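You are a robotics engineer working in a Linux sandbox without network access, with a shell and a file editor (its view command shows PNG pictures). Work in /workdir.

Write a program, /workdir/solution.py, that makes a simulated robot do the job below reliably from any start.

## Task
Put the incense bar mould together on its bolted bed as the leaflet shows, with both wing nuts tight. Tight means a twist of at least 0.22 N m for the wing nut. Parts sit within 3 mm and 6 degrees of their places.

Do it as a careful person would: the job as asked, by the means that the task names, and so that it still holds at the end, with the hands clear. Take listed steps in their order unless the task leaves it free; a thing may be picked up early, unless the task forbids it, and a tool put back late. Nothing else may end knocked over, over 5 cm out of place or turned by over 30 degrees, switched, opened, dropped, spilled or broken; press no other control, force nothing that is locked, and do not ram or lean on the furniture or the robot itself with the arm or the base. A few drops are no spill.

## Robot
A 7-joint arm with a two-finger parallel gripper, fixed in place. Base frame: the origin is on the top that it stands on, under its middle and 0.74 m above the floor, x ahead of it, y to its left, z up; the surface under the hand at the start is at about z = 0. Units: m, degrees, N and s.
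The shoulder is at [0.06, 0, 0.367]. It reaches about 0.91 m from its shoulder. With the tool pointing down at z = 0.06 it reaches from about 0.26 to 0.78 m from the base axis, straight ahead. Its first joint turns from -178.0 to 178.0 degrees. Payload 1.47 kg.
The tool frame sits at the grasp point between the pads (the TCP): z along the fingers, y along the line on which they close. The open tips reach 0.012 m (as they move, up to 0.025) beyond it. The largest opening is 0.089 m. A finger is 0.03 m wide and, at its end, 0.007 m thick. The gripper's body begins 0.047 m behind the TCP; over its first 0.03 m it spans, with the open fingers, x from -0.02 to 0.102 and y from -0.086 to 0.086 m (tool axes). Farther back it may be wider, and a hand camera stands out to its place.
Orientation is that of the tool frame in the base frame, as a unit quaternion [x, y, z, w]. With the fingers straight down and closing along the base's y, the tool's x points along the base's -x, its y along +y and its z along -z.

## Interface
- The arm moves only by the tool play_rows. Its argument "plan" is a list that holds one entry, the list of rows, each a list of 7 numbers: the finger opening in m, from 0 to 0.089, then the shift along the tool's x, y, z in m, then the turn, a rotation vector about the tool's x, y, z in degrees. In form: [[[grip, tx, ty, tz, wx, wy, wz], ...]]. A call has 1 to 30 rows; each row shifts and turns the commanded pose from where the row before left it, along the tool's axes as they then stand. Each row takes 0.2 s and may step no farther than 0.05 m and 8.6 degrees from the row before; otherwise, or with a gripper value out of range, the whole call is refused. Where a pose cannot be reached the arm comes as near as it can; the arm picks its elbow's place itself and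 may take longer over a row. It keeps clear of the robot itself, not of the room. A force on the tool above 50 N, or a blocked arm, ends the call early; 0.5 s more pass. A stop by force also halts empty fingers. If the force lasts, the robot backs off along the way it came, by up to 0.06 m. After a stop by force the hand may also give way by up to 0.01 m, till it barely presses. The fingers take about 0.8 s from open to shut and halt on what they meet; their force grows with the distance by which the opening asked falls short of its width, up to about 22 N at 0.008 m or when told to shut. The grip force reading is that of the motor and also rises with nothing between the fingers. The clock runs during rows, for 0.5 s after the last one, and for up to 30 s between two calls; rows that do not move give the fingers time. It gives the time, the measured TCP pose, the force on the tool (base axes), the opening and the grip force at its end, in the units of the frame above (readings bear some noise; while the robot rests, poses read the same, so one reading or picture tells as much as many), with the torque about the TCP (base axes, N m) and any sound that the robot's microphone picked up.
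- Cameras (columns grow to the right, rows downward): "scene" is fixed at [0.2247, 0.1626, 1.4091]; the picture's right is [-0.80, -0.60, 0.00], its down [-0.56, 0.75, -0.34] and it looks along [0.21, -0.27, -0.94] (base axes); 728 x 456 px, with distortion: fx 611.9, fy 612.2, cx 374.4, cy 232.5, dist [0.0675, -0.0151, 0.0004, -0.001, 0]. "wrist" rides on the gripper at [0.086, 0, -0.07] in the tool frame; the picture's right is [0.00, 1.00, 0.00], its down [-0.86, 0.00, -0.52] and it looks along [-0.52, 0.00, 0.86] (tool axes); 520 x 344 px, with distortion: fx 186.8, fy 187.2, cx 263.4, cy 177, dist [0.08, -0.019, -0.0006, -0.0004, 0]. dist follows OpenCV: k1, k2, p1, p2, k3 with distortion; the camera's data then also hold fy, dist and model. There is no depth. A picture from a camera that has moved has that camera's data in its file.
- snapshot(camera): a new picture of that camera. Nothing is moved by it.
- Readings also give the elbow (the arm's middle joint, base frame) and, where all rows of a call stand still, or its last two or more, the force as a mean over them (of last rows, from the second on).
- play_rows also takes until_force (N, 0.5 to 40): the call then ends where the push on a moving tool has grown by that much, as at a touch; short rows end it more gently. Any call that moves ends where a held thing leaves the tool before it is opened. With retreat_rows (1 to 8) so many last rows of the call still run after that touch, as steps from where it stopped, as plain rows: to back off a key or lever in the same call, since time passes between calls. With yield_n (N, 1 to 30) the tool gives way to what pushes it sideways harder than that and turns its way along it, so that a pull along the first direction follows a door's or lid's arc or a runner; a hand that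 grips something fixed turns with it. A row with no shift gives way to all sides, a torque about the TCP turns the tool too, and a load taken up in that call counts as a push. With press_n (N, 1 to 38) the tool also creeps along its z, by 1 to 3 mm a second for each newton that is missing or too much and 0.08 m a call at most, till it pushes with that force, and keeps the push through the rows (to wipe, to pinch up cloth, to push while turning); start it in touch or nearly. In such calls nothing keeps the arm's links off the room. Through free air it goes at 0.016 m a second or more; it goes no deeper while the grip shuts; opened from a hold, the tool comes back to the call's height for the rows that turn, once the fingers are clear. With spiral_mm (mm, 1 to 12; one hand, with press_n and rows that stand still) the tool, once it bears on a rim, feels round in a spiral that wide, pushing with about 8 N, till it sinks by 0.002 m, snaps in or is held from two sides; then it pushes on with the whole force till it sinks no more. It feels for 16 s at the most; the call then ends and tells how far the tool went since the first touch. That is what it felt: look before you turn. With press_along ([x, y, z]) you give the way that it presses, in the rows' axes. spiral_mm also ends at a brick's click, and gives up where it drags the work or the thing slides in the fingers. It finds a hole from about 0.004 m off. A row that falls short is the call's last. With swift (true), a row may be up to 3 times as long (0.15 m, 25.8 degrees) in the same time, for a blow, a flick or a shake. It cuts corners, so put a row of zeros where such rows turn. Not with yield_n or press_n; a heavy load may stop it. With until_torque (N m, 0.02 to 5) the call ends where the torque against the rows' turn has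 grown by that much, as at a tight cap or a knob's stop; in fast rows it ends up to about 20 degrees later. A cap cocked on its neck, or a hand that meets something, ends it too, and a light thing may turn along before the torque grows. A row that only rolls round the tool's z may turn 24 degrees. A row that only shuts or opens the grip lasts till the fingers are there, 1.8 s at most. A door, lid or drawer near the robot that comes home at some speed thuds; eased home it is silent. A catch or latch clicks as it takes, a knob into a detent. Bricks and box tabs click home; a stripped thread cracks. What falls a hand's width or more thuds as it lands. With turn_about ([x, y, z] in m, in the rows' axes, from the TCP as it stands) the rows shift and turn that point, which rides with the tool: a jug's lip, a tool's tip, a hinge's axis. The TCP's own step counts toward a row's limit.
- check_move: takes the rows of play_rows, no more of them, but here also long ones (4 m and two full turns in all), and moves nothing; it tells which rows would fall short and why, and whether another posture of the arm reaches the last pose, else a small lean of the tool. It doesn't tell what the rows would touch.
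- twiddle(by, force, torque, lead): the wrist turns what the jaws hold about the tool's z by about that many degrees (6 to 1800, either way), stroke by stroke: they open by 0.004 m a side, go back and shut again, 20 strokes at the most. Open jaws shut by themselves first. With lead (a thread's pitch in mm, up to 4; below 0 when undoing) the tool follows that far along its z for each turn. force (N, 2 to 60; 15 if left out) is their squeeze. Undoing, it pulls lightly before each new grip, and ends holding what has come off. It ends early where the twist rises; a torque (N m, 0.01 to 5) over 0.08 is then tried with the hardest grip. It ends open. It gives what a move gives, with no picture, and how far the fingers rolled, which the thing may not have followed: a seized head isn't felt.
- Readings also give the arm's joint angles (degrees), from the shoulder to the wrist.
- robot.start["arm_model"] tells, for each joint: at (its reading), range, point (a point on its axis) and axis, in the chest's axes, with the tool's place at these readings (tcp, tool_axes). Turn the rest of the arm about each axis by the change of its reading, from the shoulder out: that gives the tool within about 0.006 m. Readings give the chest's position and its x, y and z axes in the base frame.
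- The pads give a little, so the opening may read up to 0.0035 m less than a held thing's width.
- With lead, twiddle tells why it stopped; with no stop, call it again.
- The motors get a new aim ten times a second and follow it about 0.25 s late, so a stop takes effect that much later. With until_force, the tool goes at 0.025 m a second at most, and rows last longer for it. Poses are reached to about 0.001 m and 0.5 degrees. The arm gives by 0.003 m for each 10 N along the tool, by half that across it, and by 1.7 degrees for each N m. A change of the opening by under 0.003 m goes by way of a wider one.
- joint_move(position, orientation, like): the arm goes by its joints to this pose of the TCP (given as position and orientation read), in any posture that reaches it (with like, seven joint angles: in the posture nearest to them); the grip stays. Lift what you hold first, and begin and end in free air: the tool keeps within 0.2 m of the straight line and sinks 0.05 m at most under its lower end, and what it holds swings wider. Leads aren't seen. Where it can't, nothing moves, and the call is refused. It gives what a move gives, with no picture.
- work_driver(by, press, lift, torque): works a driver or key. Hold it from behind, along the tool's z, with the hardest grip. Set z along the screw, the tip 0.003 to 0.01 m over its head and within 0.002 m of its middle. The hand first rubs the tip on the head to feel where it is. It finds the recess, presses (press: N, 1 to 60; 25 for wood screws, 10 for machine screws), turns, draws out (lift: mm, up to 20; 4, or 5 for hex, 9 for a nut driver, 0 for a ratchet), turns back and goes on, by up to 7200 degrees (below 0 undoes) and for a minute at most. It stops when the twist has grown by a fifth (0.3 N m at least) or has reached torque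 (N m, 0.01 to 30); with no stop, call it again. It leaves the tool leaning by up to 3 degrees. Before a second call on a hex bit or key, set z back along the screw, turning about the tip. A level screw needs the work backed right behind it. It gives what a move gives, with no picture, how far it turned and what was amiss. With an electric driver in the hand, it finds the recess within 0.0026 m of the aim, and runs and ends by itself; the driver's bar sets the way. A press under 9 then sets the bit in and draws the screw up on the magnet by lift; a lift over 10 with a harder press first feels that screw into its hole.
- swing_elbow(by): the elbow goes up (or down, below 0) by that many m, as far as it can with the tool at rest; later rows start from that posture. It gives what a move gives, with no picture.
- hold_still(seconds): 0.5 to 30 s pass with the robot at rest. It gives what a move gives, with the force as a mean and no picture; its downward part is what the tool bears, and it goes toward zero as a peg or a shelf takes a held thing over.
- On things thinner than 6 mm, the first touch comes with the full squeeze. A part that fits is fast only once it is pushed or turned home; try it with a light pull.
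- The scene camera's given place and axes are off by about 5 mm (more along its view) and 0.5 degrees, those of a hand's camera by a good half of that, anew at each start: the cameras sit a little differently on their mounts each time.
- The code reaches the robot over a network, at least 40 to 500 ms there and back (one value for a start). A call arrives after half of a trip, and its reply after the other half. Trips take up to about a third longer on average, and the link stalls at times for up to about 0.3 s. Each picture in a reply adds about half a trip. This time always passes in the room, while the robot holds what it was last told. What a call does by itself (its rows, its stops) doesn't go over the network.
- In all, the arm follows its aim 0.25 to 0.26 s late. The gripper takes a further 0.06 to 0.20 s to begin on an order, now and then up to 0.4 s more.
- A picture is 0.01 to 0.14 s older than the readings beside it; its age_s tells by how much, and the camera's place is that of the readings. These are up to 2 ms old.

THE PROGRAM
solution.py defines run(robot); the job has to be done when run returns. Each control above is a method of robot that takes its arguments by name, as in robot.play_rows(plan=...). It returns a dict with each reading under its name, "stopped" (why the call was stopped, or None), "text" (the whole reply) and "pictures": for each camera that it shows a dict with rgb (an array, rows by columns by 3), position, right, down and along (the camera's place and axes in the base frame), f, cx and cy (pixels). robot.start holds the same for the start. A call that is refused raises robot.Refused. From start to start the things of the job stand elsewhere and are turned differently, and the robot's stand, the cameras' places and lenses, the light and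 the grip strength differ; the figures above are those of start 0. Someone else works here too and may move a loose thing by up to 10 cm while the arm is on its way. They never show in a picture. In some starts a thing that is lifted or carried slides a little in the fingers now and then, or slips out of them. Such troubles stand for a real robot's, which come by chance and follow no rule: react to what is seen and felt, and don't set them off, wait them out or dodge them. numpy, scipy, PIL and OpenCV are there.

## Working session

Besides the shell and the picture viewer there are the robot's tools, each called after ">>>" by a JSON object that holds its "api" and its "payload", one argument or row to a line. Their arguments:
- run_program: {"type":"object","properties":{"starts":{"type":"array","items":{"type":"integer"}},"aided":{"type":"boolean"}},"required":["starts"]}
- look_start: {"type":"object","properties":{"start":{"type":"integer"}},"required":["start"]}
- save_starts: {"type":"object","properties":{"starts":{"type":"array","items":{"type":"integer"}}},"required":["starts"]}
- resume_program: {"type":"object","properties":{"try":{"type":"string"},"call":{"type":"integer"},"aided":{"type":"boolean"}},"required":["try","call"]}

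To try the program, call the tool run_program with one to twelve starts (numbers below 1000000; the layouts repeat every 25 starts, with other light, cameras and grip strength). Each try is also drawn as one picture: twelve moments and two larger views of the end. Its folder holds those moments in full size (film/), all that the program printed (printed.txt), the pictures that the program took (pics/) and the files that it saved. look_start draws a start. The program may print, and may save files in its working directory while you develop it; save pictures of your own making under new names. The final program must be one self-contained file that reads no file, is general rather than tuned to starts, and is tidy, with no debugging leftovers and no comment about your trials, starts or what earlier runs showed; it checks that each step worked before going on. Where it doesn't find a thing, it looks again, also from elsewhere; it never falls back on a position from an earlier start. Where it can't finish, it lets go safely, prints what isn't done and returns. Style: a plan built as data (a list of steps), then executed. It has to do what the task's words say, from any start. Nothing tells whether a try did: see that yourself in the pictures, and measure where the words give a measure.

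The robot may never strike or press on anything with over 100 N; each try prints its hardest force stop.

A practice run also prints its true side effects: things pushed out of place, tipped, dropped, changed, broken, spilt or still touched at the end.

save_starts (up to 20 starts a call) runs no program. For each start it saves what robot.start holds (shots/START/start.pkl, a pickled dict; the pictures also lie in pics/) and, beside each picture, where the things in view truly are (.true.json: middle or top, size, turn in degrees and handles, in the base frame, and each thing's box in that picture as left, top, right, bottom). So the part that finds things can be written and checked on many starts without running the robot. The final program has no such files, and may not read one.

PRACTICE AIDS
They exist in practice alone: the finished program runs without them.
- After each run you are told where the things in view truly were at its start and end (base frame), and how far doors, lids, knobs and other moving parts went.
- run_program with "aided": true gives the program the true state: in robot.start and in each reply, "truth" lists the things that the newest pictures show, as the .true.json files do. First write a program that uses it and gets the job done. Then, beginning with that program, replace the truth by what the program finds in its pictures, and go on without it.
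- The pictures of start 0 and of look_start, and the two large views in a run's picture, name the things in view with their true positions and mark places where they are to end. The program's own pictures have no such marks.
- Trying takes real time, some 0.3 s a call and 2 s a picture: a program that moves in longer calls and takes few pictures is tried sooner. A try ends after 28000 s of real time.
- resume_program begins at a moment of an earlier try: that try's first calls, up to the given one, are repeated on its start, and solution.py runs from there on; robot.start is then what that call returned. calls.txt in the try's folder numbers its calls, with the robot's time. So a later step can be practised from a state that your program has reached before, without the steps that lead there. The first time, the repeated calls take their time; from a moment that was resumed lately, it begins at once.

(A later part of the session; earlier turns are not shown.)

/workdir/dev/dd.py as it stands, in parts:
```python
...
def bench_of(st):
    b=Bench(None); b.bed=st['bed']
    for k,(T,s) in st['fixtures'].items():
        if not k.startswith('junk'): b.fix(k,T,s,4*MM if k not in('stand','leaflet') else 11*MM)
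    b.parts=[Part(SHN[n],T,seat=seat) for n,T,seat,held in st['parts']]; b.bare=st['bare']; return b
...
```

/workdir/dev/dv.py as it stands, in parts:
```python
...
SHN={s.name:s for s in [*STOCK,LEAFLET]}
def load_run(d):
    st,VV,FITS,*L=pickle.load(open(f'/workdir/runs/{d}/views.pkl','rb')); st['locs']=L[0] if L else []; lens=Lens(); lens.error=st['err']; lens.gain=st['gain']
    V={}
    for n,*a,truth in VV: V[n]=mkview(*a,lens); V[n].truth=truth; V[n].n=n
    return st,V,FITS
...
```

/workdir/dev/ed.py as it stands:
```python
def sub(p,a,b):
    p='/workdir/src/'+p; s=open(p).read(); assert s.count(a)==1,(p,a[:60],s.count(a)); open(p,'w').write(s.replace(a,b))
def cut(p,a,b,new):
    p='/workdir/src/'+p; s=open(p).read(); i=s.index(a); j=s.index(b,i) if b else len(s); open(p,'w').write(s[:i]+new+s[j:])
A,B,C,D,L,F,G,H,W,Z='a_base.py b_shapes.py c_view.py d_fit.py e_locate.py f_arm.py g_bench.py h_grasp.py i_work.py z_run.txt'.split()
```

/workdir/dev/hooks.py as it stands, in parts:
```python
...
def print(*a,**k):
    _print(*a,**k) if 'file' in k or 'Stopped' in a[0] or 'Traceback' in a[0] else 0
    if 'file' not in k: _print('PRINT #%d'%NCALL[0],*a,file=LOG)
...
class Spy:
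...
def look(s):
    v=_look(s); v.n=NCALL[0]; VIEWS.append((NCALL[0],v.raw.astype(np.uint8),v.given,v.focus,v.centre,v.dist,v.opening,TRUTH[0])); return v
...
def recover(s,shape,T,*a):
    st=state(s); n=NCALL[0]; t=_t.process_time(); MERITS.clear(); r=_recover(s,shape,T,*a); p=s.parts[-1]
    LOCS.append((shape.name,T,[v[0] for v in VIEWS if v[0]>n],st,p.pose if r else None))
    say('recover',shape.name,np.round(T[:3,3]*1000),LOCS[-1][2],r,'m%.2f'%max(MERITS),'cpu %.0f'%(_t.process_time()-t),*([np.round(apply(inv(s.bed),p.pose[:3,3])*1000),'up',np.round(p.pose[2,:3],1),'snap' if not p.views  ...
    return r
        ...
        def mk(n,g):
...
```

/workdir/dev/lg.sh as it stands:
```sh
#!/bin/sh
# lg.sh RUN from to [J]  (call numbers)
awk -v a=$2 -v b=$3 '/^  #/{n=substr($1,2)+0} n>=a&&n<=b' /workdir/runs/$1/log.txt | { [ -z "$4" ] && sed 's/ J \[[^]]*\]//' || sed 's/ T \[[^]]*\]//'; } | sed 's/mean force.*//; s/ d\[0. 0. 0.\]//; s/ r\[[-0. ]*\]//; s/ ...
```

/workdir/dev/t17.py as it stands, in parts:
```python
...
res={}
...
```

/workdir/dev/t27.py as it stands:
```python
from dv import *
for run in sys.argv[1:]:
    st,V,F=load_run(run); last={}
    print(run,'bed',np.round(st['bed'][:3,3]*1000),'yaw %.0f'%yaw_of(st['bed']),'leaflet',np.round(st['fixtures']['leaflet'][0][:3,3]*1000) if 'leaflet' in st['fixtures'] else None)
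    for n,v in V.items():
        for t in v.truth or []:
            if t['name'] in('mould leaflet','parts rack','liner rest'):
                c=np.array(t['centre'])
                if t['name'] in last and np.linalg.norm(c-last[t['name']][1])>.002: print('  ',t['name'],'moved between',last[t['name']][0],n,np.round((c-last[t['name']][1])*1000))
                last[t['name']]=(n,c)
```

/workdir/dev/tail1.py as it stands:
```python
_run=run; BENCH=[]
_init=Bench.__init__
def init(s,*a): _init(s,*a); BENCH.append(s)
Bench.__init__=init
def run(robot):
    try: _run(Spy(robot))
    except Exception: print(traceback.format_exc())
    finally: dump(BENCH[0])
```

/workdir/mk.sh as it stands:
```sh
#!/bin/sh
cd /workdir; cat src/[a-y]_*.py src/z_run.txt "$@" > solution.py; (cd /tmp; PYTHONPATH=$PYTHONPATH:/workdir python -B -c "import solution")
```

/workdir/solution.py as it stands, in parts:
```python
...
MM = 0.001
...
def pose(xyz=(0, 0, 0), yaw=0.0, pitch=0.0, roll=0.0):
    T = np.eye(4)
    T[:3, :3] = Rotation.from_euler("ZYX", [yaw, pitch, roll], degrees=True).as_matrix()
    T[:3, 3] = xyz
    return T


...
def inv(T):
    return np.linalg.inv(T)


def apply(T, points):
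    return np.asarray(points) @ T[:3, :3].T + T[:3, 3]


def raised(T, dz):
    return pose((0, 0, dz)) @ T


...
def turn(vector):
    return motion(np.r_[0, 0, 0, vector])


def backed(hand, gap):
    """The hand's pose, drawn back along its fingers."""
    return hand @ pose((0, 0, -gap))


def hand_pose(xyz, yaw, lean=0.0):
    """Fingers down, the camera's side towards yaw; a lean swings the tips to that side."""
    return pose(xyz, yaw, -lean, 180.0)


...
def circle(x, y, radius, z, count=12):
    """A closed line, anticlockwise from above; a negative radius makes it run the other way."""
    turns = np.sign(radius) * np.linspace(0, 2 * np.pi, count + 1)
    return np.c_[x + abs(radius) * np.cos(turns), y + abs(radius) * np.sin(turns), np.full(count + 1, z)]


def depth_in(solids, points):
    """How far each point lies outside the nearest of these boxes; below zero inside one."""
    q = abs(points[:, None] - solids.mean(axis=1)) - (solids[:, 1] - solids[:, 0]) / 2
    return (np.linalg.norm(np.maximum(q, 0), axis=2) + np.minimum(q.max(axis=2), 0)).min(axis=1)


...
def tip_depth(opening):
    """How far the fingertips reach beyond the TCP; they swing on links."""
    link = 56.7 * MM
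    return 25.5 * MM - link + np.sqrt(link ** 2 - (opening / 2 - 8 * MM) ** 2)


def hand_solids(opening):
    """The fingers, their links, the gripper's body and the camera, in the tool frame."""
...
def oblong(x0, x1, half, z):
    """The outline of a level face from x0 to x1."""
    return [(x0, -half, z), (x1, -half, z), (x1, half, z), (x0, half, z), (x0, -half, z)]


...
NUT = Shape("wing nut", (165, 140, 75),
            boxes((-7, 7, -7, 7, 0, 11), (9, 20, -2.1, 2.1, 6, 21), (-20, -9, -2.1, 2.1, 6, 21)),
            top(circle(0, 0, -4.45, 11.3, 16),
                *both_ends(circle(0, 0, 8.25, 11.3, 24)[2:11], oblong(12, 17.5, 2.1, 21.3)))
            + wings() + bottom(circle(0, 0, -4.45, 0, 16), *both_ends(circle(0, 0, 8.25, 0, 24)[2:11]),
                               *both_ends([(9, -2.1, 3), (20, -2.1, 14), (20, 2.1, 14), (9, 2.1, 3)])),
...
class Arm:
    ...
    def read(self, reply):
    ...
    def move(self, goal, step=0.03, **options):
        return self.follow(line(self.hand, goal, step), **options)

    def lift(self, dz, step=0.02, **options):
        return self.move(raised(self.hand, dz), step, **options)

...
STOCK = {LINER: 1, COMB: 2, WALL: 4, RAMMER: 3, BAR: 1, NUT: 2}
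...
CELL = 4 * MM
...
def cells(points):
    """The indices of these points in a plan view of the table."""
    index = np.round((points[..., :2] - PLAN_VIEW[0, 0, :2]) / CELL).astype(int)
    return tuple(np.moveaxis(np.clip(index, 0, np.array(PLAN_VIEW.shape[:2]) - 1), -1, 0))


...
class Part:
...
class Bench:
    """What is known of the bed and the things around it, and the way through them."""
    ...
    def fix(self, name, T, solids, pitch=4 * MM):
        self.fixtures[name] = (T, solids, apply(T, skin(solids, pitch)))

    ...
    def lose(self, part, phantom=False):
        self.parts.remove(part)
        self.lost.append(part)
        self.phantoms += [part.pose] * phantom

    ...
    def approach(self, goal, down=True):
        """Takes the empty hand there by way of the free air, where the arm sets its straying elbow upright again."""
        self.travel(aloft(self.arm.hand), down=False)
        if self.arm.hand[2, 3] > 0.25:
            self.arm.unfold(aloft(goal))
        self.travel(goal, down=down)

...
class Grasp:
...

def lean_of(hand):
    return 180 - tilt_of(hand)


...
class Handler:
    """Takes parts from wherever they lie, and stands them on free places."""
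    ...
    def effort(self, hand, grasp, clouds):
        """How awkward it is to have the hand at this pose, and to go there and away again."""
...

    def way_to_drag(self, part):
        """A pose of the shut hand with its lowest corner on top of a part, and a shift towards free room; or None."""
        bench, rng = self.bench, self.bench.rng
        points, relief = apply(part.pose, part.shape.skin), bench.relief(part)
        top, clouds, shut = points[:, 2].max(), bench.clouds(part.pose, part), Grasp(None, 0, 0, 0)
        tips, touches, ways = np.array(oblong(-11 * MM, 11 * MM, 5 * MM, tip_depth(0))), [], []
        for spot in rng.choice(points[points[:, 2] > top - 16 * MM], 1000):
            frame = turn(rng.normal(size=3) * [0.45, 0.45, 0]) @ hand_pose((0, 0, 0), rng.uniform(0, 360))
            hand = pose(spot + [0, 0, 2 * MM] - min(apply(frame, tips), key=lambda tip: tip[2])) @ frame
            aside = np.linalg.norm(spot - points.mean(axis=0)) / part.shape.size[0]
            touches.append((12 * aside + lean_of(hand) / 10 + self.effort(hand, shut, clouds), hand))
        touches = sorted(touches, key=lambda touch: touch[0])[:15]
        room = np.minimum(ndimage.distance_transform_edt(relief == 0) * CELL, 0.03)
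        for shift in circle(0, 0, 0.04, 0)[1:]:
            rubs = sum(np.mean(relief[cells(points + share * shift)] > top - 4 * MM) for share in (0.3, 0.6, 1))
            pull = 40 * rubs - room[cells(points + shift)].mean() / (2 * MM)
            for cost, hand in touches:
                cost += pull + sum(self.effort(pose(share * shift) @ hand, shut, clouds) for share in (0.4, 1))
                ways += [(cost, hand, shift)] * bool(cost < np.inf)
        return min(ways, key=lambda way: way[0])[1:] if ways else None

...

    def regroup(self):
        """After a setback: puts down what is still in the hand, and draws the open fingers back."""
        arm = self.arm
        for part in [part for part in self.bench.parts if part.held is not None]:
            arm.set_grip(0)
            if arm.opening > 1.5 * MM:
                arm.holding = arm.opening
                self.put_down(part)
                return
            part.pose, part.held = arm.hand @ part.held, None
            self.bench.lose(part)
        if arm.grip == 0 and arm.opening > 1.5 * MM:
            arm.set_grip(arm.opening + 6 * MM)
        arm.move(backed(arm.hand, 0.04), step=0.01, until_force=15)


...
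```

>>> {"api": "run_program", "payload": {
  "starts": [39,40,45,46,48,49],
  "aided": true
}}

```text
start 39: the program ran to its end; ended at 1742 s after 848 calls; force stops 0; side effects: none; picture: runs/024_start39/film.png
truly, at the start (base frame, m): mould liner middle [0.218, -0.375, 0.017], turned 157.0 degrees; end comb middle [0.418, -0.102, 0.015], turned 18.0 degrees; end comb middle [0.193, -0.165, 0.015], turned -161.0 degrees; mould wall middle [0.634, -0.22, 0.023], turned -180.0 degrees; mould wall middle [0.634, -0.251, 0.023], turned -180.0 degrees; mould wall middle [0.635, -0.282, 0.023], turned -180.0 degrees; mould wall middle [0.635, -0.313, 0.023], turned -180.0 degrees; rammer middle [0.599, -0.092, 0.024], turned -11.0 degrees; rammer middle [0.635, -0.391, 0.032], turned -180.0 degrees; rammer middle [0.635, -0.431, 0.032], turned -180.0 degrees; press bar middle [0.038, -0.199, 0.006], turned 171.0 degrees; wing nut middle [0.299, -0.094, 0.011], turned -49.0 degrees; wing nut middle [0.043, -0.362, 0.011], turned 45.0 degrees
truly, at the end (base frame, m): mould liner middle [0.385, -0.27, 0.015], turned -180.0 degrees; end comb middle [0.48, -0.27, 0.033], turned 0.0 degrees; end comb middle [0.29, -0.27, 0.033], turned 180.0 degrees; mould wall middle [0.384, -0.261, 0.033], turned -180.0 degrees; mould wall middle [0.386, -0.279, 0.033], turned -180.0 degrees; mould wall middle [0.384, -0.296, 0.033], turned -180.0 degrees; mould wall middle [0.384, -0.243, 0.033], turned -180.0 degrees; rammer middle [0.384, -0.288, 0.042], turned 0.0 degrees; rammer middle [0.384, -0.251, 0.042], turned -180.0 degrees; rammer middle [0.385, -0.27, 0.042], turned 0.0 degrees; press bar middle [0.386, -0.27, 0.082], turned 180.0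 degrees; wing nut middle [0.385, -0.214, 0.099], turned 23.0 degrees; wing nut middle [0.385, -0.326, 0.099], turned -162.0 degrees; mould leaflet middle [0.372, -0.581, 0.133], turned 180.0 degrees; liner rest middle [0.218, -0.375, 0.007], turned 157.0 degrees; parts rack middle [0.635, -0.325, 0.009], turned -180.0 degrees
truly, parts that move: brown mailer right inner wall turns from 90 (shut) to 0 (open) degrees: -0 at the start, -0 to -0 on the way, -0 at the end; brown mailer right wall top turns from 90 (shut) to 0 (open) degrees: -0 at the start, -0 to -0 on the way, -0 at the end

start 40: the program ran to its end; ended at 1799 s after 760 calls; force stops 0; side effects: none; picture: runs/024_start40/film.png
truly, at the start (base frame, m): mould liner middle [0.168, -0.345, 0.017], turned 176.0 degrees; end comb middle [0.354, -0.117, 0.015], turned -79.0 degrees; end comb middle [0.17, -0.142, 0.015], turned -152.0 degrees; mould wall middle [0.689, -0.093, 0.023], turned 177.0 degrees; mould wall middle [0.688, -0.124, 0.023], turned 177.0 degrees; mould wall middle [0.686, -0.155, 0.023], turned 177.0 degrees; mould wall middle [0.684, -0.186, 0.023], turned 177.0 degrees; rammer middle [0.682, -0.224, 0.032], turned 177.0 degrees; rammer middle [0.68, -0.264, 0.032], turned 177.0 degrees; rammer middle [0.678, -0.304, 0.032], turned 177.0 degrees; press bar middle [0.092, -0.201, 0.006], turned -179.0 degrees; wing nut middle [0.442, -0.348, 0.011], turned -36.0 degrees; wing nut middle [0.333, -0.376, 0.011], turned 76.0 degrees; mould leaflet middle [0.435, -0.534, 0.133], turned 180.0 degrees
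truly, at the end (base frame, m): mould liner middle [0.434, -0.22, 0.015], turned 0.0 degrees; end comb middle [0.53, -0.22, 0.033], turned 0.0 degrees; end comb middle [0.34, -0.22, 0.033], turned 180.0 degrees; mould wall middle [0.435, -0.211, 0.033], turned -180.0 degrees; mould wall middle [0.435, -0.229, 0.033], turned -180.0 degrees; mould wall middle [0.435, -0.246, 0.033], turned 180.0 degrees; mould wall middle [0.434, -0.193, 0.033], turned -180.0 degrees; rammer middle [0.434, -0.202, 0.042], turned -180.0 degrees; rammer middle [0.435, -0.238, 0.042], turned 0.0 degrees; rammer middle [0.435, -0.22, 0.042], turned -180.0 degrees; press bar middle [0.436, -0.221, 0.082], turned -180.0 degrees; wing nut middle [0.435, -0.276, 0.099], turned 22.0 degrees; wing nut middle [0.435, -0.164, 0.099], turned 32.0 degrees; mould leaflet middle [0.435, -0.534, 0.133], turned 180.0 degrees; parts rack middle [0.684, -0.203, 0.009], turned 178.0 degrees; liner rest middle [0.168, -0.345, 0.007], turned 176.0 degrees
truly, parts that move: brown mailer right inner wall turns from 90 (shut) to 0 (open) degrees: -0 at the start, -0 to -0 on the way, -0 at the end; brown mailer right wall top turns from 90 (shut) to 0 (open) degrees: -0 at the start, -0 to -0 on the way, -0 at the end

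start 45: the program ran to its end; ended at 1641 s after 750 calls; force stops 0; side effects: none; picture: runs/024_start45/film.png
truly, at the start (base frame, m): mould liner middle [0.392, -0.226, 0.017], turned -137.0 degrees; end comb middle [0.262, -0.062, 0.015], turned -138.0 degrees; end comb middle [0.195, 0.032, 0.015], turned -157.0 degrees; mould wall middle [0.581, 0.251, 0.023], turned -131.0 degrees; mould wall middle [0.604, 0.231, 0.023], turned -131.0 degrees; mould wall middle [0.628, 0.211, 0.023], turned -131.0 degrees; mould wall middle [0.651, 0.19, 0.023], turned -131.0 degrees; rammer middle [0.68, 0.166, 0.032], turned -131.0 degrees; rammer middle [0.426, 0.268, 0.024], turned -119.0 degrees; rammer middle [0.508, -0.04, 0.024], turned 69.0 degrees; press bar middle [0.198, -0.209, 0.006], turned -160.0 degrees; wing nut middle [0.287, 0.137, 0.011], turned -173.0 degrees; wing nut middle [0.243, -0.121, 0.011], turned -95.0 degrees; parts rack middle [0.66, 0.183, 0.009], turned -131.0 degrees; mould leaflet middle [0.65, -0.176, 0.133], turned -135.0 degrees; liner rest middle [0.392, -0.226, 0.007], turned -137.0 degrees
truly, at the end (base frame, m): mould liner middle [0.428, 0.046, 0.015], turned 45.0 degrees; end comb middle [0.495, 0.113, 0.033], turned 45.0 degrees; end comb middle [0.36, -0.021, 0.033], turned -135.0 degrees; mould wall middle [0.446, 0.027, 0.033], turned -135.0 degrees; mould wall middle [0.42, 0.052, 0.033], turned -135.0 degrees; mould wall middle [0.408, 0.064, 0.033], turned -135.0 degrees; mould wall middle [0.434, 0.041, 0.033], turned -135.0 degrees; rammer middle [0.414, 0.059, 0.042], turned -135.0 degrees; rammer middle [0.44, 0.034, 0.042], turned -135.0 degrees; rammer middle [0.426, 0.046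, 0.042], turned -135.0 degrees; press bar middle [0.428, 0.047, 0.082], turned -135.0 degrees; wing nut middle [0.388, 0.085, 0.099], turned -109.0 degrees; wing nut middle [0.467, 0.006, 0.099], turned 40.0 degrees; mould leaflet middle [0.65, -0.176, 0.133], turned -135.0 degrees; liner rest middle [0.392, -0.226, 0.007], turned -137.0 degrees; parts rack middle [0.66, 0.183, 0.009], turned -131.0 degrees
truly, parts that move: brown mailer right inner wall turns from 90 (shut) to 0 (open) degrees: -0 at the start, -0 to -0 on the way, -0 at the end; brown mailer right wall top turns from 90 (shut) to 0 (open) degrees: -0 at the start, -0 to -0 on the way, -0 at the end

start 46: the program ran to its end; ended at 2257 s after 918 calls; force stops 0; side effects: none; picture: runs/024_start46/film.png
truly, at the start (base frame, m): mould liner middle [0.265, -0.425, 0.017], turned 180.0 degrees; end comb middle [0.439, -0.139, 0.015], turned -101.0 degrees; end comb middle [0.429, -0.399, 0.015], turned 43.0 degrees; mould wall middle [0.754, -0.117, 0.023], turned 173.0 degrees; mould wall middle [0.75, -0.148, 0.023], turned 173.0 degrees; mould wall middle [0.747, -0.178, 0.023], turned 173.0 degrees; mould wall middle [0.743, -0.209, 0.023], turned 173.0 degrees; rammer middle [0.589, -0.42, 0.024], turned -166.0 degrees; rammer middle [0.733, -0.286, 0.032], turned 173.0 degrees; rammer middle [0.728, -0.326, 0.032], turned 173.0 degrees; press bar middle [0.25, -0.299, 0.006], turned -163.0 degrees; wing nut middle [0.308, -0.15, 0.011], turned 163.0 degrees; wing nut middle [0.324, -0.206, 0.011], turned -148.0 degrees; mould leaflet middle [0.485, -0.584, 0.133], turned 180.0 degrees
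truly, at the end (base frame, m): mould liner middle [0.485, -0.27, 0.015], turned 180.0 degrees; end comb middle [0.58, -0.27, 0.033], turned 0.0 degrees; end comb middle [0.39, -0.27, 0.033], turned -180.0 degrees; mould wall middle [0.484, -0.296, 0.033], turned 180.0 degrees; mould wall middle [0.484, -0.244, 0.033], turned 180.0 degrees; mould wall middle [0.484, -0.279, 0.033], turned 180.0 degrees; mould wall middle [0.486, -0.261, 0.033], turned -180.0 degrees; rammer middle [0.485, -0.288, 0.042], turned 180.0 degrees; rammer middle [0.485, -0.253, 0.042], turned -180.0 degrees; rammer middle [0.485, -0.27, 0.042], turned -180.0 degrees; press bar middle [0.485, -0.271, 0.082], turned -179.0 degrees; wing nut middle [0.485, -0.214, 0.099], turned -145.0 degrees; wing nut middle [0.485, -0.326, 0.099], turned -158.0 degrees; mould leaflet middle [0.485, -0.584, 0.133], turned 180.0 degrees; liner rest middle [0.265, -0.425, 0.007], turned 180.0 degrees; parts rack middle [0.741, -0.221, 0.009], turned 173.0 degrees
truly, parts that move: brown mailer right inner wall turns from 90 (shut) to 0 (open) degrees: -0 at the start, -0 to -0 on the way, -0 at the end; brown mailer right wall top turns from 90 (shut) to 0 (open) degrees: -0 at the start, -0 to -0 on the way, -0 at the end

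start 48: the program ran to its end; ended at 1597 s after 670 calls; force stops 0; side effects: none; picture: runs/024_start48/film.png
truly, at the start (base frame, m): mould liner middle [0.184, -0.372, 0.017], turned -172.0 degrees; end comb middle [0.261, -0.099, 0.015], turned 117.0 degrees; end comb middle [0.226, -0.229, 0.015], turned -149.0 degrees; mould wall middle [0.682, -0.162, 0.023], turned -167.0 degrees; mould wall middle [0.689, -0.193, 0.023], turned -167.0 degrees; mould wall middle [0.695, -0.223, 0.023], turned -167.0 degrees; mould wall middle [0.702, -0.253, 0.023], turned -167.0 degrees; rammer middle [0.484, -0.396, 0.024], turned -1.0 degrees; rammer middle [0.484, -0.338, 0.024], turned 165.0 degrees; rammer middle [0.729, -0.368, 0.032], turned -167.0 degrees; press bar middle [0.109, -0.198, 0.006], turned 176.0 degrees; wing nut middle [0.361, -0.375, 0.011], turned 145.0 degrees; wing nut middle [0.45, -0.044, 0.011], turned 64.0 degrees; mould leaflet middle [0.435, -0.534, 0.133], turned 180.0 degrees
truly, at the end (base frame, m): mould liner middle [0.436, -0.22, 0.015], turned -180.0 degrees; end comb middle [0.34, -0.22, 0.033], turned 180.0 degrees; end comb middle [0.53, -0.22, 0.033], turned 0.0 degrees; mould wall middle [0.436, -0.229, 0.033], turned -180.0 degrees; mould wall middle [0.434, -0.211, 0.033], turned -180.0 degrees; mould wall middle [0.434, -0.193, 0.033], turned 0.0 degrees; mould wall middle [0.434, -0.246, 0.033], turned 0.0 degrees; rammer middle [0.434, -0.202, 0.042], turned 0.0 degrees; rammer middle [0.435, -0.238, 0.042], turned -180.0 degrees; rammer middle [0.436, -0.221, 0.042], turned -180.0 degrees; press bar middle [0.434, -0.219, 0.082], turned -180.0 degrees; wing nut middle [0.435, -0.276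, 0.099], turned 19.0 degrees; wing nut middle [0.435, -0.164, 0.099], turned 36.0 degrees; mould leaflet middle [0.435, -0.534, 0.133], turned 180.0 degrees; liner rest middle [0.184, -0.372, 0.007], turned -172.0 degrees; parts rack middle [0.705, -0.265, 0.009], turned -167.0 degrees
truly, parts that move: brown mailer right inner wall turns from 90 (shut) to 0 (open) degrees: -0 at the start, -0 to -0 on the way, -0 at the end

start 49: the program ran to its end; ended at 1194 s after 572 calls; force stops 0; side effects: none; picture: runs/024_start49/film.png
truly, at the start (base frame, m): mould liner middle [0.435, 0.169, 0.017], turned -87.0 degrees; end comb middle [0.419, 0.369, 0.015], turned -143.0 degrees; end comb middle [0.282, 0.142, 0.015], turned -153.0 degrees; mould wall middle [0.198, 0.641, 0.023], turned -93.0 degrees; mould wall middle [0.229, 0.64, 0.023], turned -93.0 degrees; mould wall middle [0.26, 0.638, 0.023], turned -93.0 degrees; mould wall middle [0.291, 0.637, 0.023], turned -93.0 degrees; rammer middle [0.329, 0.635, 0.032], turned -93.0 degrees; rammer middle [0.369, 0.633, 0.032], turned -93.0 degrees; rammer middle [0.409, 0.631, 0.032], turned -93.0 degrees; press bar middle [0.272, 0.031, 0.006], turned -98.0 degrees; wing nut middle [0.36, 0.232, 0.011], turned -83.0 degrees; wing nut middle [0.297, 0.214, 0.011], turned -150.0 degrees; square incense bar middle [0.454, -0.11, 0.008], turned 0.0 degrees; square incense bar middle [0.407, -0.11, 0.008], turned 0.0 degrees; square incense bar middle [0.36, -0.11, 0.008], turned 0.0 degrees
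truly, at the end (base frame, m): mould liner middle [0.27, 0.385, 0.015], turned 90.0 degrees; end comb middle [0.27, 0.29, 0.033], turned -90.0 degrees; end comb middle [0.269, 0.48, 0.033], turned 89.0 degrees; mould wall middle [0.278, 0.386, 0.033], turned -90.0 degrees; mould wall middle [0.261, 0.384, 0.033], turned -90.0 degrees; mould wall middle [0.296, 0.384, 0.033], turned -90.0 degrees; mould wall middle [0.243, 0.385, 0.033], turned -90.0 degrees; rammer middle [0.287, 0.385, 0.042], turned -90.0 degrees; rammer middle [0.27, 0.386, 0.042], turned -90.0 degrees; rammer middle [0.252, 0.385, 0.042], turned -90.0 degrees; press bar middle [0.27, 0.386, 0.082], turned -90.0 degrees; wing nut middle [0.326, 0.385, 0.099], turned -66.0 degrees; wing nut middle [0.214, 0.385, 0.099], turned -56.0 degrees; mould leaflet middle [0.584, 0.385, 0.133], turned -90.0 degrees; liner rest middle [0.435, 0.169, 0.007], turned -87.0 degrees; parts rack middle [0.303, 0.636, 0.009], turned -93.0 degrees
truly, parts that move: brown mailer right inner wall turns from 90 (shut) to 0 (open) degrees: -0 at the start, -0 to -0 on the way, -0 at the end
```

```bash
cd /workdir; python dev/sm.py 024; python dev/t27.py 024_start39 024_start40 024_start45 024_start46 024_start48 024_start49
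```

```text
024_start39 done 13 t 1742 calls 848 maxJ3 114 J5 124 Fmax (9, 724) 
     #51 the end comb is not where it was. [t0] 
   DROP end comb [t90] rel [t0] 
   DROP wall [t0] 
   DROP wall [t17] 
   DROP rammer [t90] rel [t90] rel [t0] 
   DROP press bar [t26] 
     #583 the part has slipped in the fingers or out of them. [t0] 
   DROP wing nut [t0] 
   DROP wing nut [t0] rel [t0] 
   DROP wing nut [t0]
024_start40 done 13 t 1798 calls 760 maxJ3 110 J5 173 Fmax (8, 591) 
   DROP end comb [t90] rel [t0] 
   DROP wall [t25 ERR6#204] rel [t0] 
     #243 the part has slipped in the fingers or out of them. [t5] 
   DROP wall [t90] rel top [t180] lowerF#355 lowerF#362 
     #407 the rammer is not where it was. [t0] 
   DROP rammer [t61] rel [t0] rel [t0]
024_start45 done 13 t 1641 calls 750 maxJ3 80 J5 138 Fmax (7, 682) 
   DROP liner [t12] 
   DROP end comb [t90] rel [t0] rel 
     #165 the part has slipped in the fingers or out of them. [t0] 
   DROP wall [t11] lowerF#272 
   DROP wall [t12] enterF#366 
     #367 the wall does not go in. [t0] 
   DROP press bar [t0] rel [t0]
024_start46 done 13 t 2257 calls 918 maxJ3 119 J5 173 Fmax (10, 782) 
   DROP liner [t17] 
   DROP end comb [t90] rel [t0] 
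   DROP wall [t90] rel top [t0] 
   DROP wall [t19] 
   DROP press bar [t0] 
   DROP wing nut [t0] rel dra [t0] rel dra [t0] rel dra [t0] rel dra [t0] rel dra [t90] rel 
     #697 the wing nut does not come to stand upright. [t0] 
   DROP wing nut [t0] 
   DROP wing nut [NOT m0.24] [NOT m0.29] [t90 ERR7#769] rel 
     #782 the fingers missed the wing nut. [t80] rel [t90] rel [t0]
024_start48 done 13 t 1597 calls 670 maxJ3 118 J5 154 Fmax (7, 444) 
     #56 the end comb is not where it was. [t0] 
   DROP end comb [t0] 
   DROP rammer [t48] 
   DROP wing nut [t0] 
   DROP wing nut [t51 m0.71] rel [t0] 
   DROP wing nut [t0] rel [t0]
024_start49 done 13 t 1194 calls 572 maxJ3 117 J5 50 Fmax (7, 443) 
   DROP liner [t0] 
     #120 the part has slipped in the fingers or out of them. [t0] 
   DROP wall [t10] 
     #219 the part has slipped in the fingers or out of them. [t0] 
   DROP wall [t14]
024_start39 bed [ 384. -270.   -0.] yaw 0 leaflet [ 371. -489.    0.]
024_start40 bed [ 434. -219.   -0.] yaw 0 leaflet [ 433. -440.    0.]
   parts rack moved between 211 227 [ 1. -5.  0.]
024_start45 bed [428.  45.  -0.] yaw 45 leaflet [ 585. -111.   -0.]
024_start46 bed [ 485. -269.    0.] yaw 0 leaflet [ 484. -491.    0.]
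024_start48 bed [ 434. -219.   -0.] yaw -0 leaflet [ 432. -441.   -0.]
024_start49 bed [271. 385.   1.] yaw 90 leaflet [492. 386.   0.]
```

```bash
cd /workdir; for s in 3 28 14 39; do python - $s <<'E'
import json,glob,sys
for f in glob.glob('/workdir/shots/%s/pics/*.true.json'%sys.argv[1]):
    t=json.load(open(f)); t=t if isinstance(t,list) else t.get('things',t)
    for x in t:
        if 'leaflet' in str(x.get('name')): print(sys.argv[1],f[-20:],x.get('centre',x.get('middle')))
E
done; grep -E "^(recover|drag|relay|  at)" runs/024_start46/log.txt | grep -A22 -m1 "recover wing" | cut -c1-180; n=$(grep -m1 -B3 "^drag" runs/024_start46/log.txt | head -1); dev/lg.sh 024_start46 585 625 | grep -A9 -m2 "^drag" | cut -c1-190
```

```text
14 /000_wrist.true.json [0.372, -0.581, 0.133]
14 /000_scene.true.json [0.372, -0.581, 0.133]
recover wing nut [ 455. -303.   99.] [593, 595, 597] True m0.95 cpu 15 [-35. -39.  12.] up [-0. -0.  1.] snap TRUE-belief [-0.8  1.   0.5] tilt 0 (belief 0.0)
relay
drag wing nut
recover wing nut [ 449. -308.   12.] [609, 611, 613] True m0.98 cpu 13 [-42. -43.  12.] up [-0.  0.  1.] snap TRUE-belief [-0.8  1.3  0.5] tilt 0 (belief 0.0)
relay
drag wing nut
recover wing nut [ 443. -312.   12.] [625, 627, 629] True m0.98 cpu 16 [-41. -41.  12.] up [-0. -0.  1.] snap TRUE-belief [-0.9  1.   0.5] tilt 0 (belief 0.0)
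relay
drag wing nut
recover wing nut [ 443. -310.   12.] [641, 643, 645] True m0.98 cpu 10 [-40. -43.  12.] up [ 0. -0.  1.] snap TRUE-belief [-0.8  0.3  0.5] tilt 0 (belief 0.0)
relay
drag wing nut
recover wing nut [ 444. -312.   12.] [657, 659, 661] True m0.97 cpu 10 [-40. -42.  12.] up [-0. -0.  1.] snap TRUE-belief [-0.3  0.8  0.5] tilt 0 (belief 0.0)
relay
drag wing nut
recover wing nut [ 445. -311.   12.] [673, 675, 677] True m0.97 cpu 9 [-33. -54.  20.] up [-0.3  1.  -0. ]  TRUE-belief [1.  0.2 1.5] tilt 90 (belief 90.0)
relay
  at [ 452. -323.   20.] grasp [ 0.  18.1 29.8] [ 90.7  90.7 -52.4] w41+12 lean 34 span/roll [ 575. -111.]
recover wing nut [385. -45.   2.] [702, 704, 706] True m0.98 cpu 8 [-98. 224.  -0.] up [-0.  0.  1.] snap TRUE-belief [1.1 0.8 0.5] tilt 0 (belief 0.0)
  at [386. -45.  -0.] grasp [ 0.   0.  38.2] [180.   0.   0.] w4+14 lean 0 span/roll [266.  92.]
recover wing nut [419. -86.  35.] [723, 725, 727] True m0.98 cpu 9 [-74. 194.  -0.] up [-0. -0.  1.] snap TRUE-belief [0.9 0.3 0.5] tilt 0 (belief 0.0)
  at [411. -75.  -0.] grasp [ 0.   0.  38.2] [180.   0.   0.] w4+14 lean 0 span/roll [294.  66.]
recover wing nut [ 479. -245.  119.] [750, 752, 754] False m0.24 cpu 8
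drag wing nut
 #598 t1378 n5 d[ -18. 77.3 -115.3] r[-0.3 3.1 0. ] p [ 392.4 -257.6 329. ] F [0.8, -0.1, -0.6] T [-0.02, 0.0, 0.01] w0.0
 #599 t1380 join n1 p [ 380.1 -272.5 330.2] F [-0.6, 0.2, 0.1] T [0.02, -0.01, 0.01] w0.0
 #600 t1382 n8 d[ 14.6 -3.5 224.7] r[28.5 7.2 0.1] p [ 423.2 -310.1 110. ] F [0.4, 0.0, 0.1] T [0.01, 0.0, -0.02] w0.0
 #601 t1385 n11 d[ 0.8 -0.9 50.4] r[ 0.1 -0. -0. ] UF4 p [ 446.4 -323.5 66.6] F [0.6, 0.5, -0.4] T [-0.01, 0.0, -0.04] w0.0
 #602 t1388 n14 d[-3.2 12.3 22.7] UF3 p [ 445.9 -323.4 49. ] F [0.6, -0.1, 1.8] T [0.04, -0.04, 0.01] w0.0 stopped in row 12: TOUCH
 #603 t1391 n10 d[38.4 11.2 -0.7] {'press_n': 4, 'press_along': [-0.12281874700813192, 0.47453751590249743, 0.8716247480334871]} p [ 425.6 -357.1 38. ] F [-0.3, 0.1, -0.2] T [0.0, 0.03, -0.0
 #604 t1392 n1 d[ 1.5 -5.7 -10.5] p [ 425.5 -357.7 50.3] F [-0.6, 0.6, -0.5] T [-0.04, -0.01, -0.03] w0.0
 #605 t1394 n5 d[ -0. -0. -50.] p [ 403.7 -345.7 94. ] F [-0.3, 0.1, 0.2] T [-0.02, 0.01, 0.0] w0.0
 #606 t1396 n9 d[ -17.5 -10.6 -241.9] r[-28.4 -7.4 -0. ] p [ 355. -297.9 329.7] F [0.0, -1.0, 0.0] T [0.03, 0.0, 0.0] w0.0
--
drag wing nut
 #614 t1443 n5 d[ -17.5 75.7 -115.8] r[ 0. 2.9 -0. ] p [ 388.4 -262.3 330.1] F [-0.4, 0.1, 1.2] T [0.03, 0.01, -0.02] w0.0
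 #615 t1447 join n1 p [ 381.5 -271.2 330.5] F [0.4, 0.0, 1.1] T [0.02, -0.04, -0.01] w0.0
 #616 t1449 n10 d[ 47.3 43. 217.2] r[-2.2 7.2 -0.1] p [ 437.4 -320.7 116.6] F [0.8, 0.3, -0.9] T [0.04, 0.03, -0.01] w0.0
 #617 t1452 n10 d[ 1.9 -0. 49.8] r[0.1 0.4 0.3] UF4 p [ 447.3 -322.9 67.2] F [-0.6, 0.1, -0.1] T [0.01, 0.01, 0.01] w0.0
 #618 t1455 n13 d[-3.5 -0.9 25.8] UF3 p [ 445.9 -323.1 49.5] F [0.3, -0.9, 0.5] T [0.01, -0.01, 0.0] w0.0 stopped in row 11: TOUCH
 #619 t1458 n10 d[ 2. 39.9 1.7] {'press_n': 4, 'press_along': [-0.13275117209307913, -0.036334385198910656, 0.9904831844913528]} p [ 446.9 -359.4 39.4] F [-2.3, 6.1, 5.2] T [-0.05, -0.21, 0.
 #620 t1459 n1 d[ 1.7 0.4 -11.9] p [ 445.7 -362.7 49.6] F [0.7, -0.3, -0.9] T [0.03, -0.01, 0.0] w0.0
 #621 t1461 n5 d[ 0. 0. -50.] p [ 439.6 -360.4 98.6] F [0.8, 0.2, 0.7] T [-0.03, 0.0, 0.04] w0.0
 #622 t1463 n9 d[ -59.9 -62.4 -237.9] r[ 1.9 -7.9 0. ] p [ 364.3 -289. 330.5] F [-0.1, -0.6, 0.2] T [0.01, -0.01, 0.0] w0.0
```

```bash
cd /workdir; cat > /tmp/e.py <<'E'
exec(open('/workdir/dev/ed.py').read())
cut(W,'    def way_to_drag(self','    def regroup','''    def touches(self, part):
        """Random poses of the shut hand with its lowest corner on a part or beside it, and their cost."""
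        rng, points = self.bench.rng, apply(part.pose, part.shape.skin)
        clouds, tips = self.bench.clouds(part.pose, part), oblong(-11 * MM, 11 * MM, 5 * MM, tip_depth(0))
        for spot in rng.choice(points[points[:, 2] > points[:, 2].max() - 16 * MM], 1000):
            spot = spot + rng.normal(size=3) * [1, 1, 0] * rng.choice([0, 8 * MM])
            frame = turn(rng.normal(size=3) * [0.4, 0.4, 0]) @ hand_pose((0, 0, 0), rng.uniform(0, 360))
            hand = pose(spot + [0, 0, 2 * MM] - min(apply(frame, tips), key=lambda tip: tip[2])) @ frame
            aside = np.linalg.norm(spot - points.mean(axis=0)) / part.shape.size[0]
            cost = 12 * aside + lean_of(hand) / 10 + self.effort(hand, SHUT, clouds)
            if cost < np.inf:
                yield cost, hand

    def way_to_drag(self, part):
        """The best pose of the shut hand, its shift towards free room, and whether it hooks behind the part then."""
        points, relief = apply(part.pose, part.shape.skin), self.bench.relief(part)
        room = np.minimum(ndimage.distance_transform_edt(relief == 0) * CELL, 0.03)
        shifts, pulls, ways, fingers = circle(0, 0, 0.04, 0)[1:], [], [], hand_solids(0)[:4]
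        for shift in shifts:
            rubs = [relief[cells(points + share * shift)] > points[:, 2].max() - 4 * MM for share in (0.3, 0.6, 1)]
            pulls.append(120 * np.mean(rubs) - room[cells(points + shift)].mean() / (3 * MM))
        for cost, hand in self.touches(part):
            gap = depth_in(fingers, apply(inv(hand), points)).min()
            for shift, pull in zip(shifts, pulls):
                hooked = gap > 0.8 * MM and np.sum(depth_in(fingers, apply(inv(hand), points - 0.4 * shift)) < 0) > 8
                ways += [(cost + pull - 12 * hooked, hand, shift, hooked)] * bool(hooked or gap < 2 * MM)
        clouds = self.bench.clouds(part.pose, part)
        for _, hand, shift, hooked in sorted(ways, key=lambda way: way[0]):
            if all(self.effort(pose(share * shift) @ hand, SHUT, clouds) < 8 for share in (0.4, 1)):
                return hand, shift, hooked
        return None

    def drag(self, part):
        """Draws a part that cannot be gripped towards free room, with the shut fingertips behind it or on it."""
        arm, way = self.arm, self.way_to_drag(part)
        if way:
            hand, shift, hooked = way
            arm.grip = 0.0
            self.failed.append(pose(shift) @ hand)
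            self.bench.approach(backed(raised(hand, 0.016), 0.05))
            arm.move(raised(hand, 0.016), step=5 * MM, until_force=4)
            if arm.lift(-0.017 if hooked else -0.026, step=2 * MM, until_force=3):
                arm.move(pose(shift) @ arm.hand, step=4 * MM, press_n=4, press_along=(-arm.hand[2, :3]).tolist())
            elif hooked:
                arm.move(pose(shift) @ arm.hand, step=4 * MM, until_force=6)
            arm.lift(0.012, until_force=10)
            arm.move(backed(arm.hand, 0.05), step=0.01)
        self.bench.lose(part)

''')
sub(H,'''def lean_of(hand):''','''SHUT = Grasp(None, 0, 0, 0)     # the empty hand, when it pushes


def lean_of(hand):''')
E
python /tmp/e.py; cat > dev/mkres.py <<'E'
# mkres.py RUN firstview : builds a practice solution.py that goes on from that recover() of the run
import sys,pickle,base64,zlib,os
st,VV,F,L=pickle.load(open('/workdir/runs/%s/views.pkl'%sys.argv[1],'rb'))
name,T,ns,s,P=[l for l in L if l[2][0]>=int(sys.argv[2])][0]
open('/workdir/dev/res.py','w').write('''
import base64,zlib
_S=pickle.loads(zlib.decompress(base64.b64decode(%r)))
def take_stock(b):
    name,T,s=_S; SHN={x.name:x for x in STOCK}; b.bed=s['bed']; b.bare=s['bare']; b.arm.lens.error=s['err']; b.arm.lens.gain=s['gain']
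    for k,(A,so) in s['fixtures'].items(): b.fix(k,A,so,4*MM if k not in('stand','leaflet') else 11*MM)
    b.parts=[Part(SHN[n],A,seat=seat) for n,A,seat,h in s['parts']]; b.lost=[Part(SHN[name],T)]; b.arm.grip=b.arm.opening+.004
    b.arm.look(); b.arm.look()
Bench.take_stock=take_stock
ATTEMPTS=2
'''%base64.b64encode(zlib.compress(pickle.dumps((name,T,s)))))
os.system('/workdir/mk.sh dev/hooks.py dev/res.py dev/tail1.py'); print('call',s['n'],name,ns)
E
cd dev; cat > t38.py <<'E'
from dd import *
import time
for run,n in (('022_start39',1263),('023_start47',379),('024_start46',609)):
    st,V,F=load_run(run); name,T,ns,s,P=[l for l in st['locs'] if l[2][0]==n][0]
    b=bench_of(s); part=Part(NUT,P,True); b.parts.append(part); h=Handler(None,b); B=inv(b.bed)
    for k in range(2):
        t=time.time(); w=h.way_to_drag(part)
        print(run,'%.0fs'%(time.time()-t),np.round(apply(B@P,np.array([(20,0,17),(-20,0,17),(0,0,5)])*MM)*1000).tolist(),w and (np.round(apply(B@w[0],(0,0,tip_depth(0)))*1000),np.round((B@w[0])[:3,2],2),np.round((B@w[0])[:3,0],1),np.round(B[:3,:3]@w[1]*1000),w[2]),flush=True)
        if w: h.failed.append(pose(w[1])@w[0])
E
python t38.py; grep -m3 -E "^recover.*tilt 180.*" ../runs/022_start40/log.txt | cut -c1-120
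```

```text
022_start39 17s [[14.0, 67.0, 17.0], [-5.0, 32.0, 19.0], [14.0, 45.0, 24.0]] (array([19., 56., 26.]), array([-0.72, -0.24, -0.65]), array([ 0.4, -0.9, -0.1]), array([35., 20.,  0.]), np.False_)
022_start39 17s [[14.0, 67.0, 17.0], [-5.0, 32.0, 19.0], [14.0, 45.0, 24.0]] (array([31., 45., 27.]), array([-0.4 , -0.66, -0.63]), array([-0.7,  0.7, -0.2]), array([35., 20.,  0.]), np.False_)
023_start47 16s [[-51.0, 55.0, 15.0], [-32.0, 28.0, 39.0], [-31.0, 43.0, 21.0]] (array([-30.,  51.,  34.]), array([ 0.42,  0.2 , -0.89]), array([0.9, 0.1, 0.4]), array([-10.,  39.,   0.]), np.False_)
023_start47 14s [[-51.0, 55.0, 15.0], [-32.0, 28.0, 39.0], [-31.0, 43.0, 21.0]] (array([-31.,  49.,  34.]), array([ 0.17,  0.21, -0.96]), array([ 1. , -0. ,  0.2]), array([-10.,  39.,   0.]), np.False_)
024_start46 14s [[-62.0, -39.0, 29.0], [-22.0, -46.0, 29.0], [-42.0, -43.0, 17.0]] (array([-32., -49.,  27.]), array([ 0.39,  0.29, -0.88]), array([ 0.6, -0.8,  0. ]), array([ -0., -40.,   0.]), np.False_)
024_start46 15s [[-62.0, -39.0, 29.0], [-22.0, -46.0, 29.0], [-42.0, -43.0, 17.0]] (array([-60., -52.,  26.]), array([-0.11, -0.17, -0.98]), array([-1. ,  0. ,  0.1]), array([ -0., -40.,   0.]), np.False_)
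recover wall [484.   7.   3.] [309, 311, 313] True m1.00 cpu 7 [ 50. 226.  -1.] up [0. 0. 1.] snap TRUE-belief [-0.5  0.
recover wing nut [ 329. -225.   61.] [612, 614, 616] True m0.89 cpu 7 [-183.  -31.   20.] up [ 0. -0. -1.]  TRUE-belief 
recover wing nut [ 234. -245.   22.] [638, 640, 642] True m0.83 cpu 7 [-200.  -25.   20.] up [-0.  0. -1.]  TRUE-belief 
```

```bash
cd /workdir; ls; ls runs | tail -15; wc -l src/*; cat mk.sh; cat dev/mkres.py
```

```text
dev
log.txt
mk.sh
pics
runs
shots
solution.py
src
src_old
start0
022_start40
022_start42
022_start44
023_start16
023_start21
023_start23
023_start24
023_start47
023_start6
024_start39
024_start40
024_start45
024_start46
024_start48
024_start49
  103 src/a_base.py
  203 src/b_shapes.py
   98 src/c_view.py
  172 src/d_fit.py
   79 src/e_bed.py
  134 src/e_locate.py
  164 src/f_arm.py
  313 src/g_bench.py
  101 src/h_grasp.py
  545 src/i_work.py
   24 src/z_run.txt
 1936 total
#!/bin/sh
cd /workdir; cat src/[a-y]_*.py src/z_run.txt "$@" > solution.py; (cd /tmp; PYTHONPATH=$PYTHONPATH:/workdir python -B -c "import solution")
# mkres.py RUN firstview : builds a practice solution.py that goes on from that recover() of the run
import sys,pickle,base64,zlib,os
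st,VV,F,L=pickle.load(open('/workdir/runs/%s/views.pkl'%sys.argv[1],'rb'))
name,T,ns,s,P=[l for l in L if l[2][0]>=int(sys.argv[2])][0]
open('/workdir/dev/res.py','w').write('''
import base64,zlib
_S=pickle.loads(zlib.decompress(base64.b64decode(%r)))
def take_stock(b):
    name,T,s=_S; SHN={x.name:x for x in STOCK}; b.bed=s['bed']; b.bare=s['bare']; b.arm.lens.error=s['err']; b.arm.lens.gain=s['gain']
    for k,(A,so) in s['fixtures'].items(): b.fix(k,A,so,4*MM if k not in('stand','leaflet') else 11*MM)
    b.parts=[Part(SHN[n],A,seat=seat) for n,A,seat,h in s['parts']]; b.lost=[Part(SHN[name],T)]; b.arm.grip=b.arm.opening+.004
    b.arm.look(); b.arm.look()
Bench.take_stock=take_stock
ATTEMPTS=2
'''%base64.b64encode(zlib.compress(pickle.dumps((name,T,s)))))
os.system('/workdir/mk.sh dev/hooks.py dev/res.py dev/tail1.py'); print('call',s['n'],name,ns)
```

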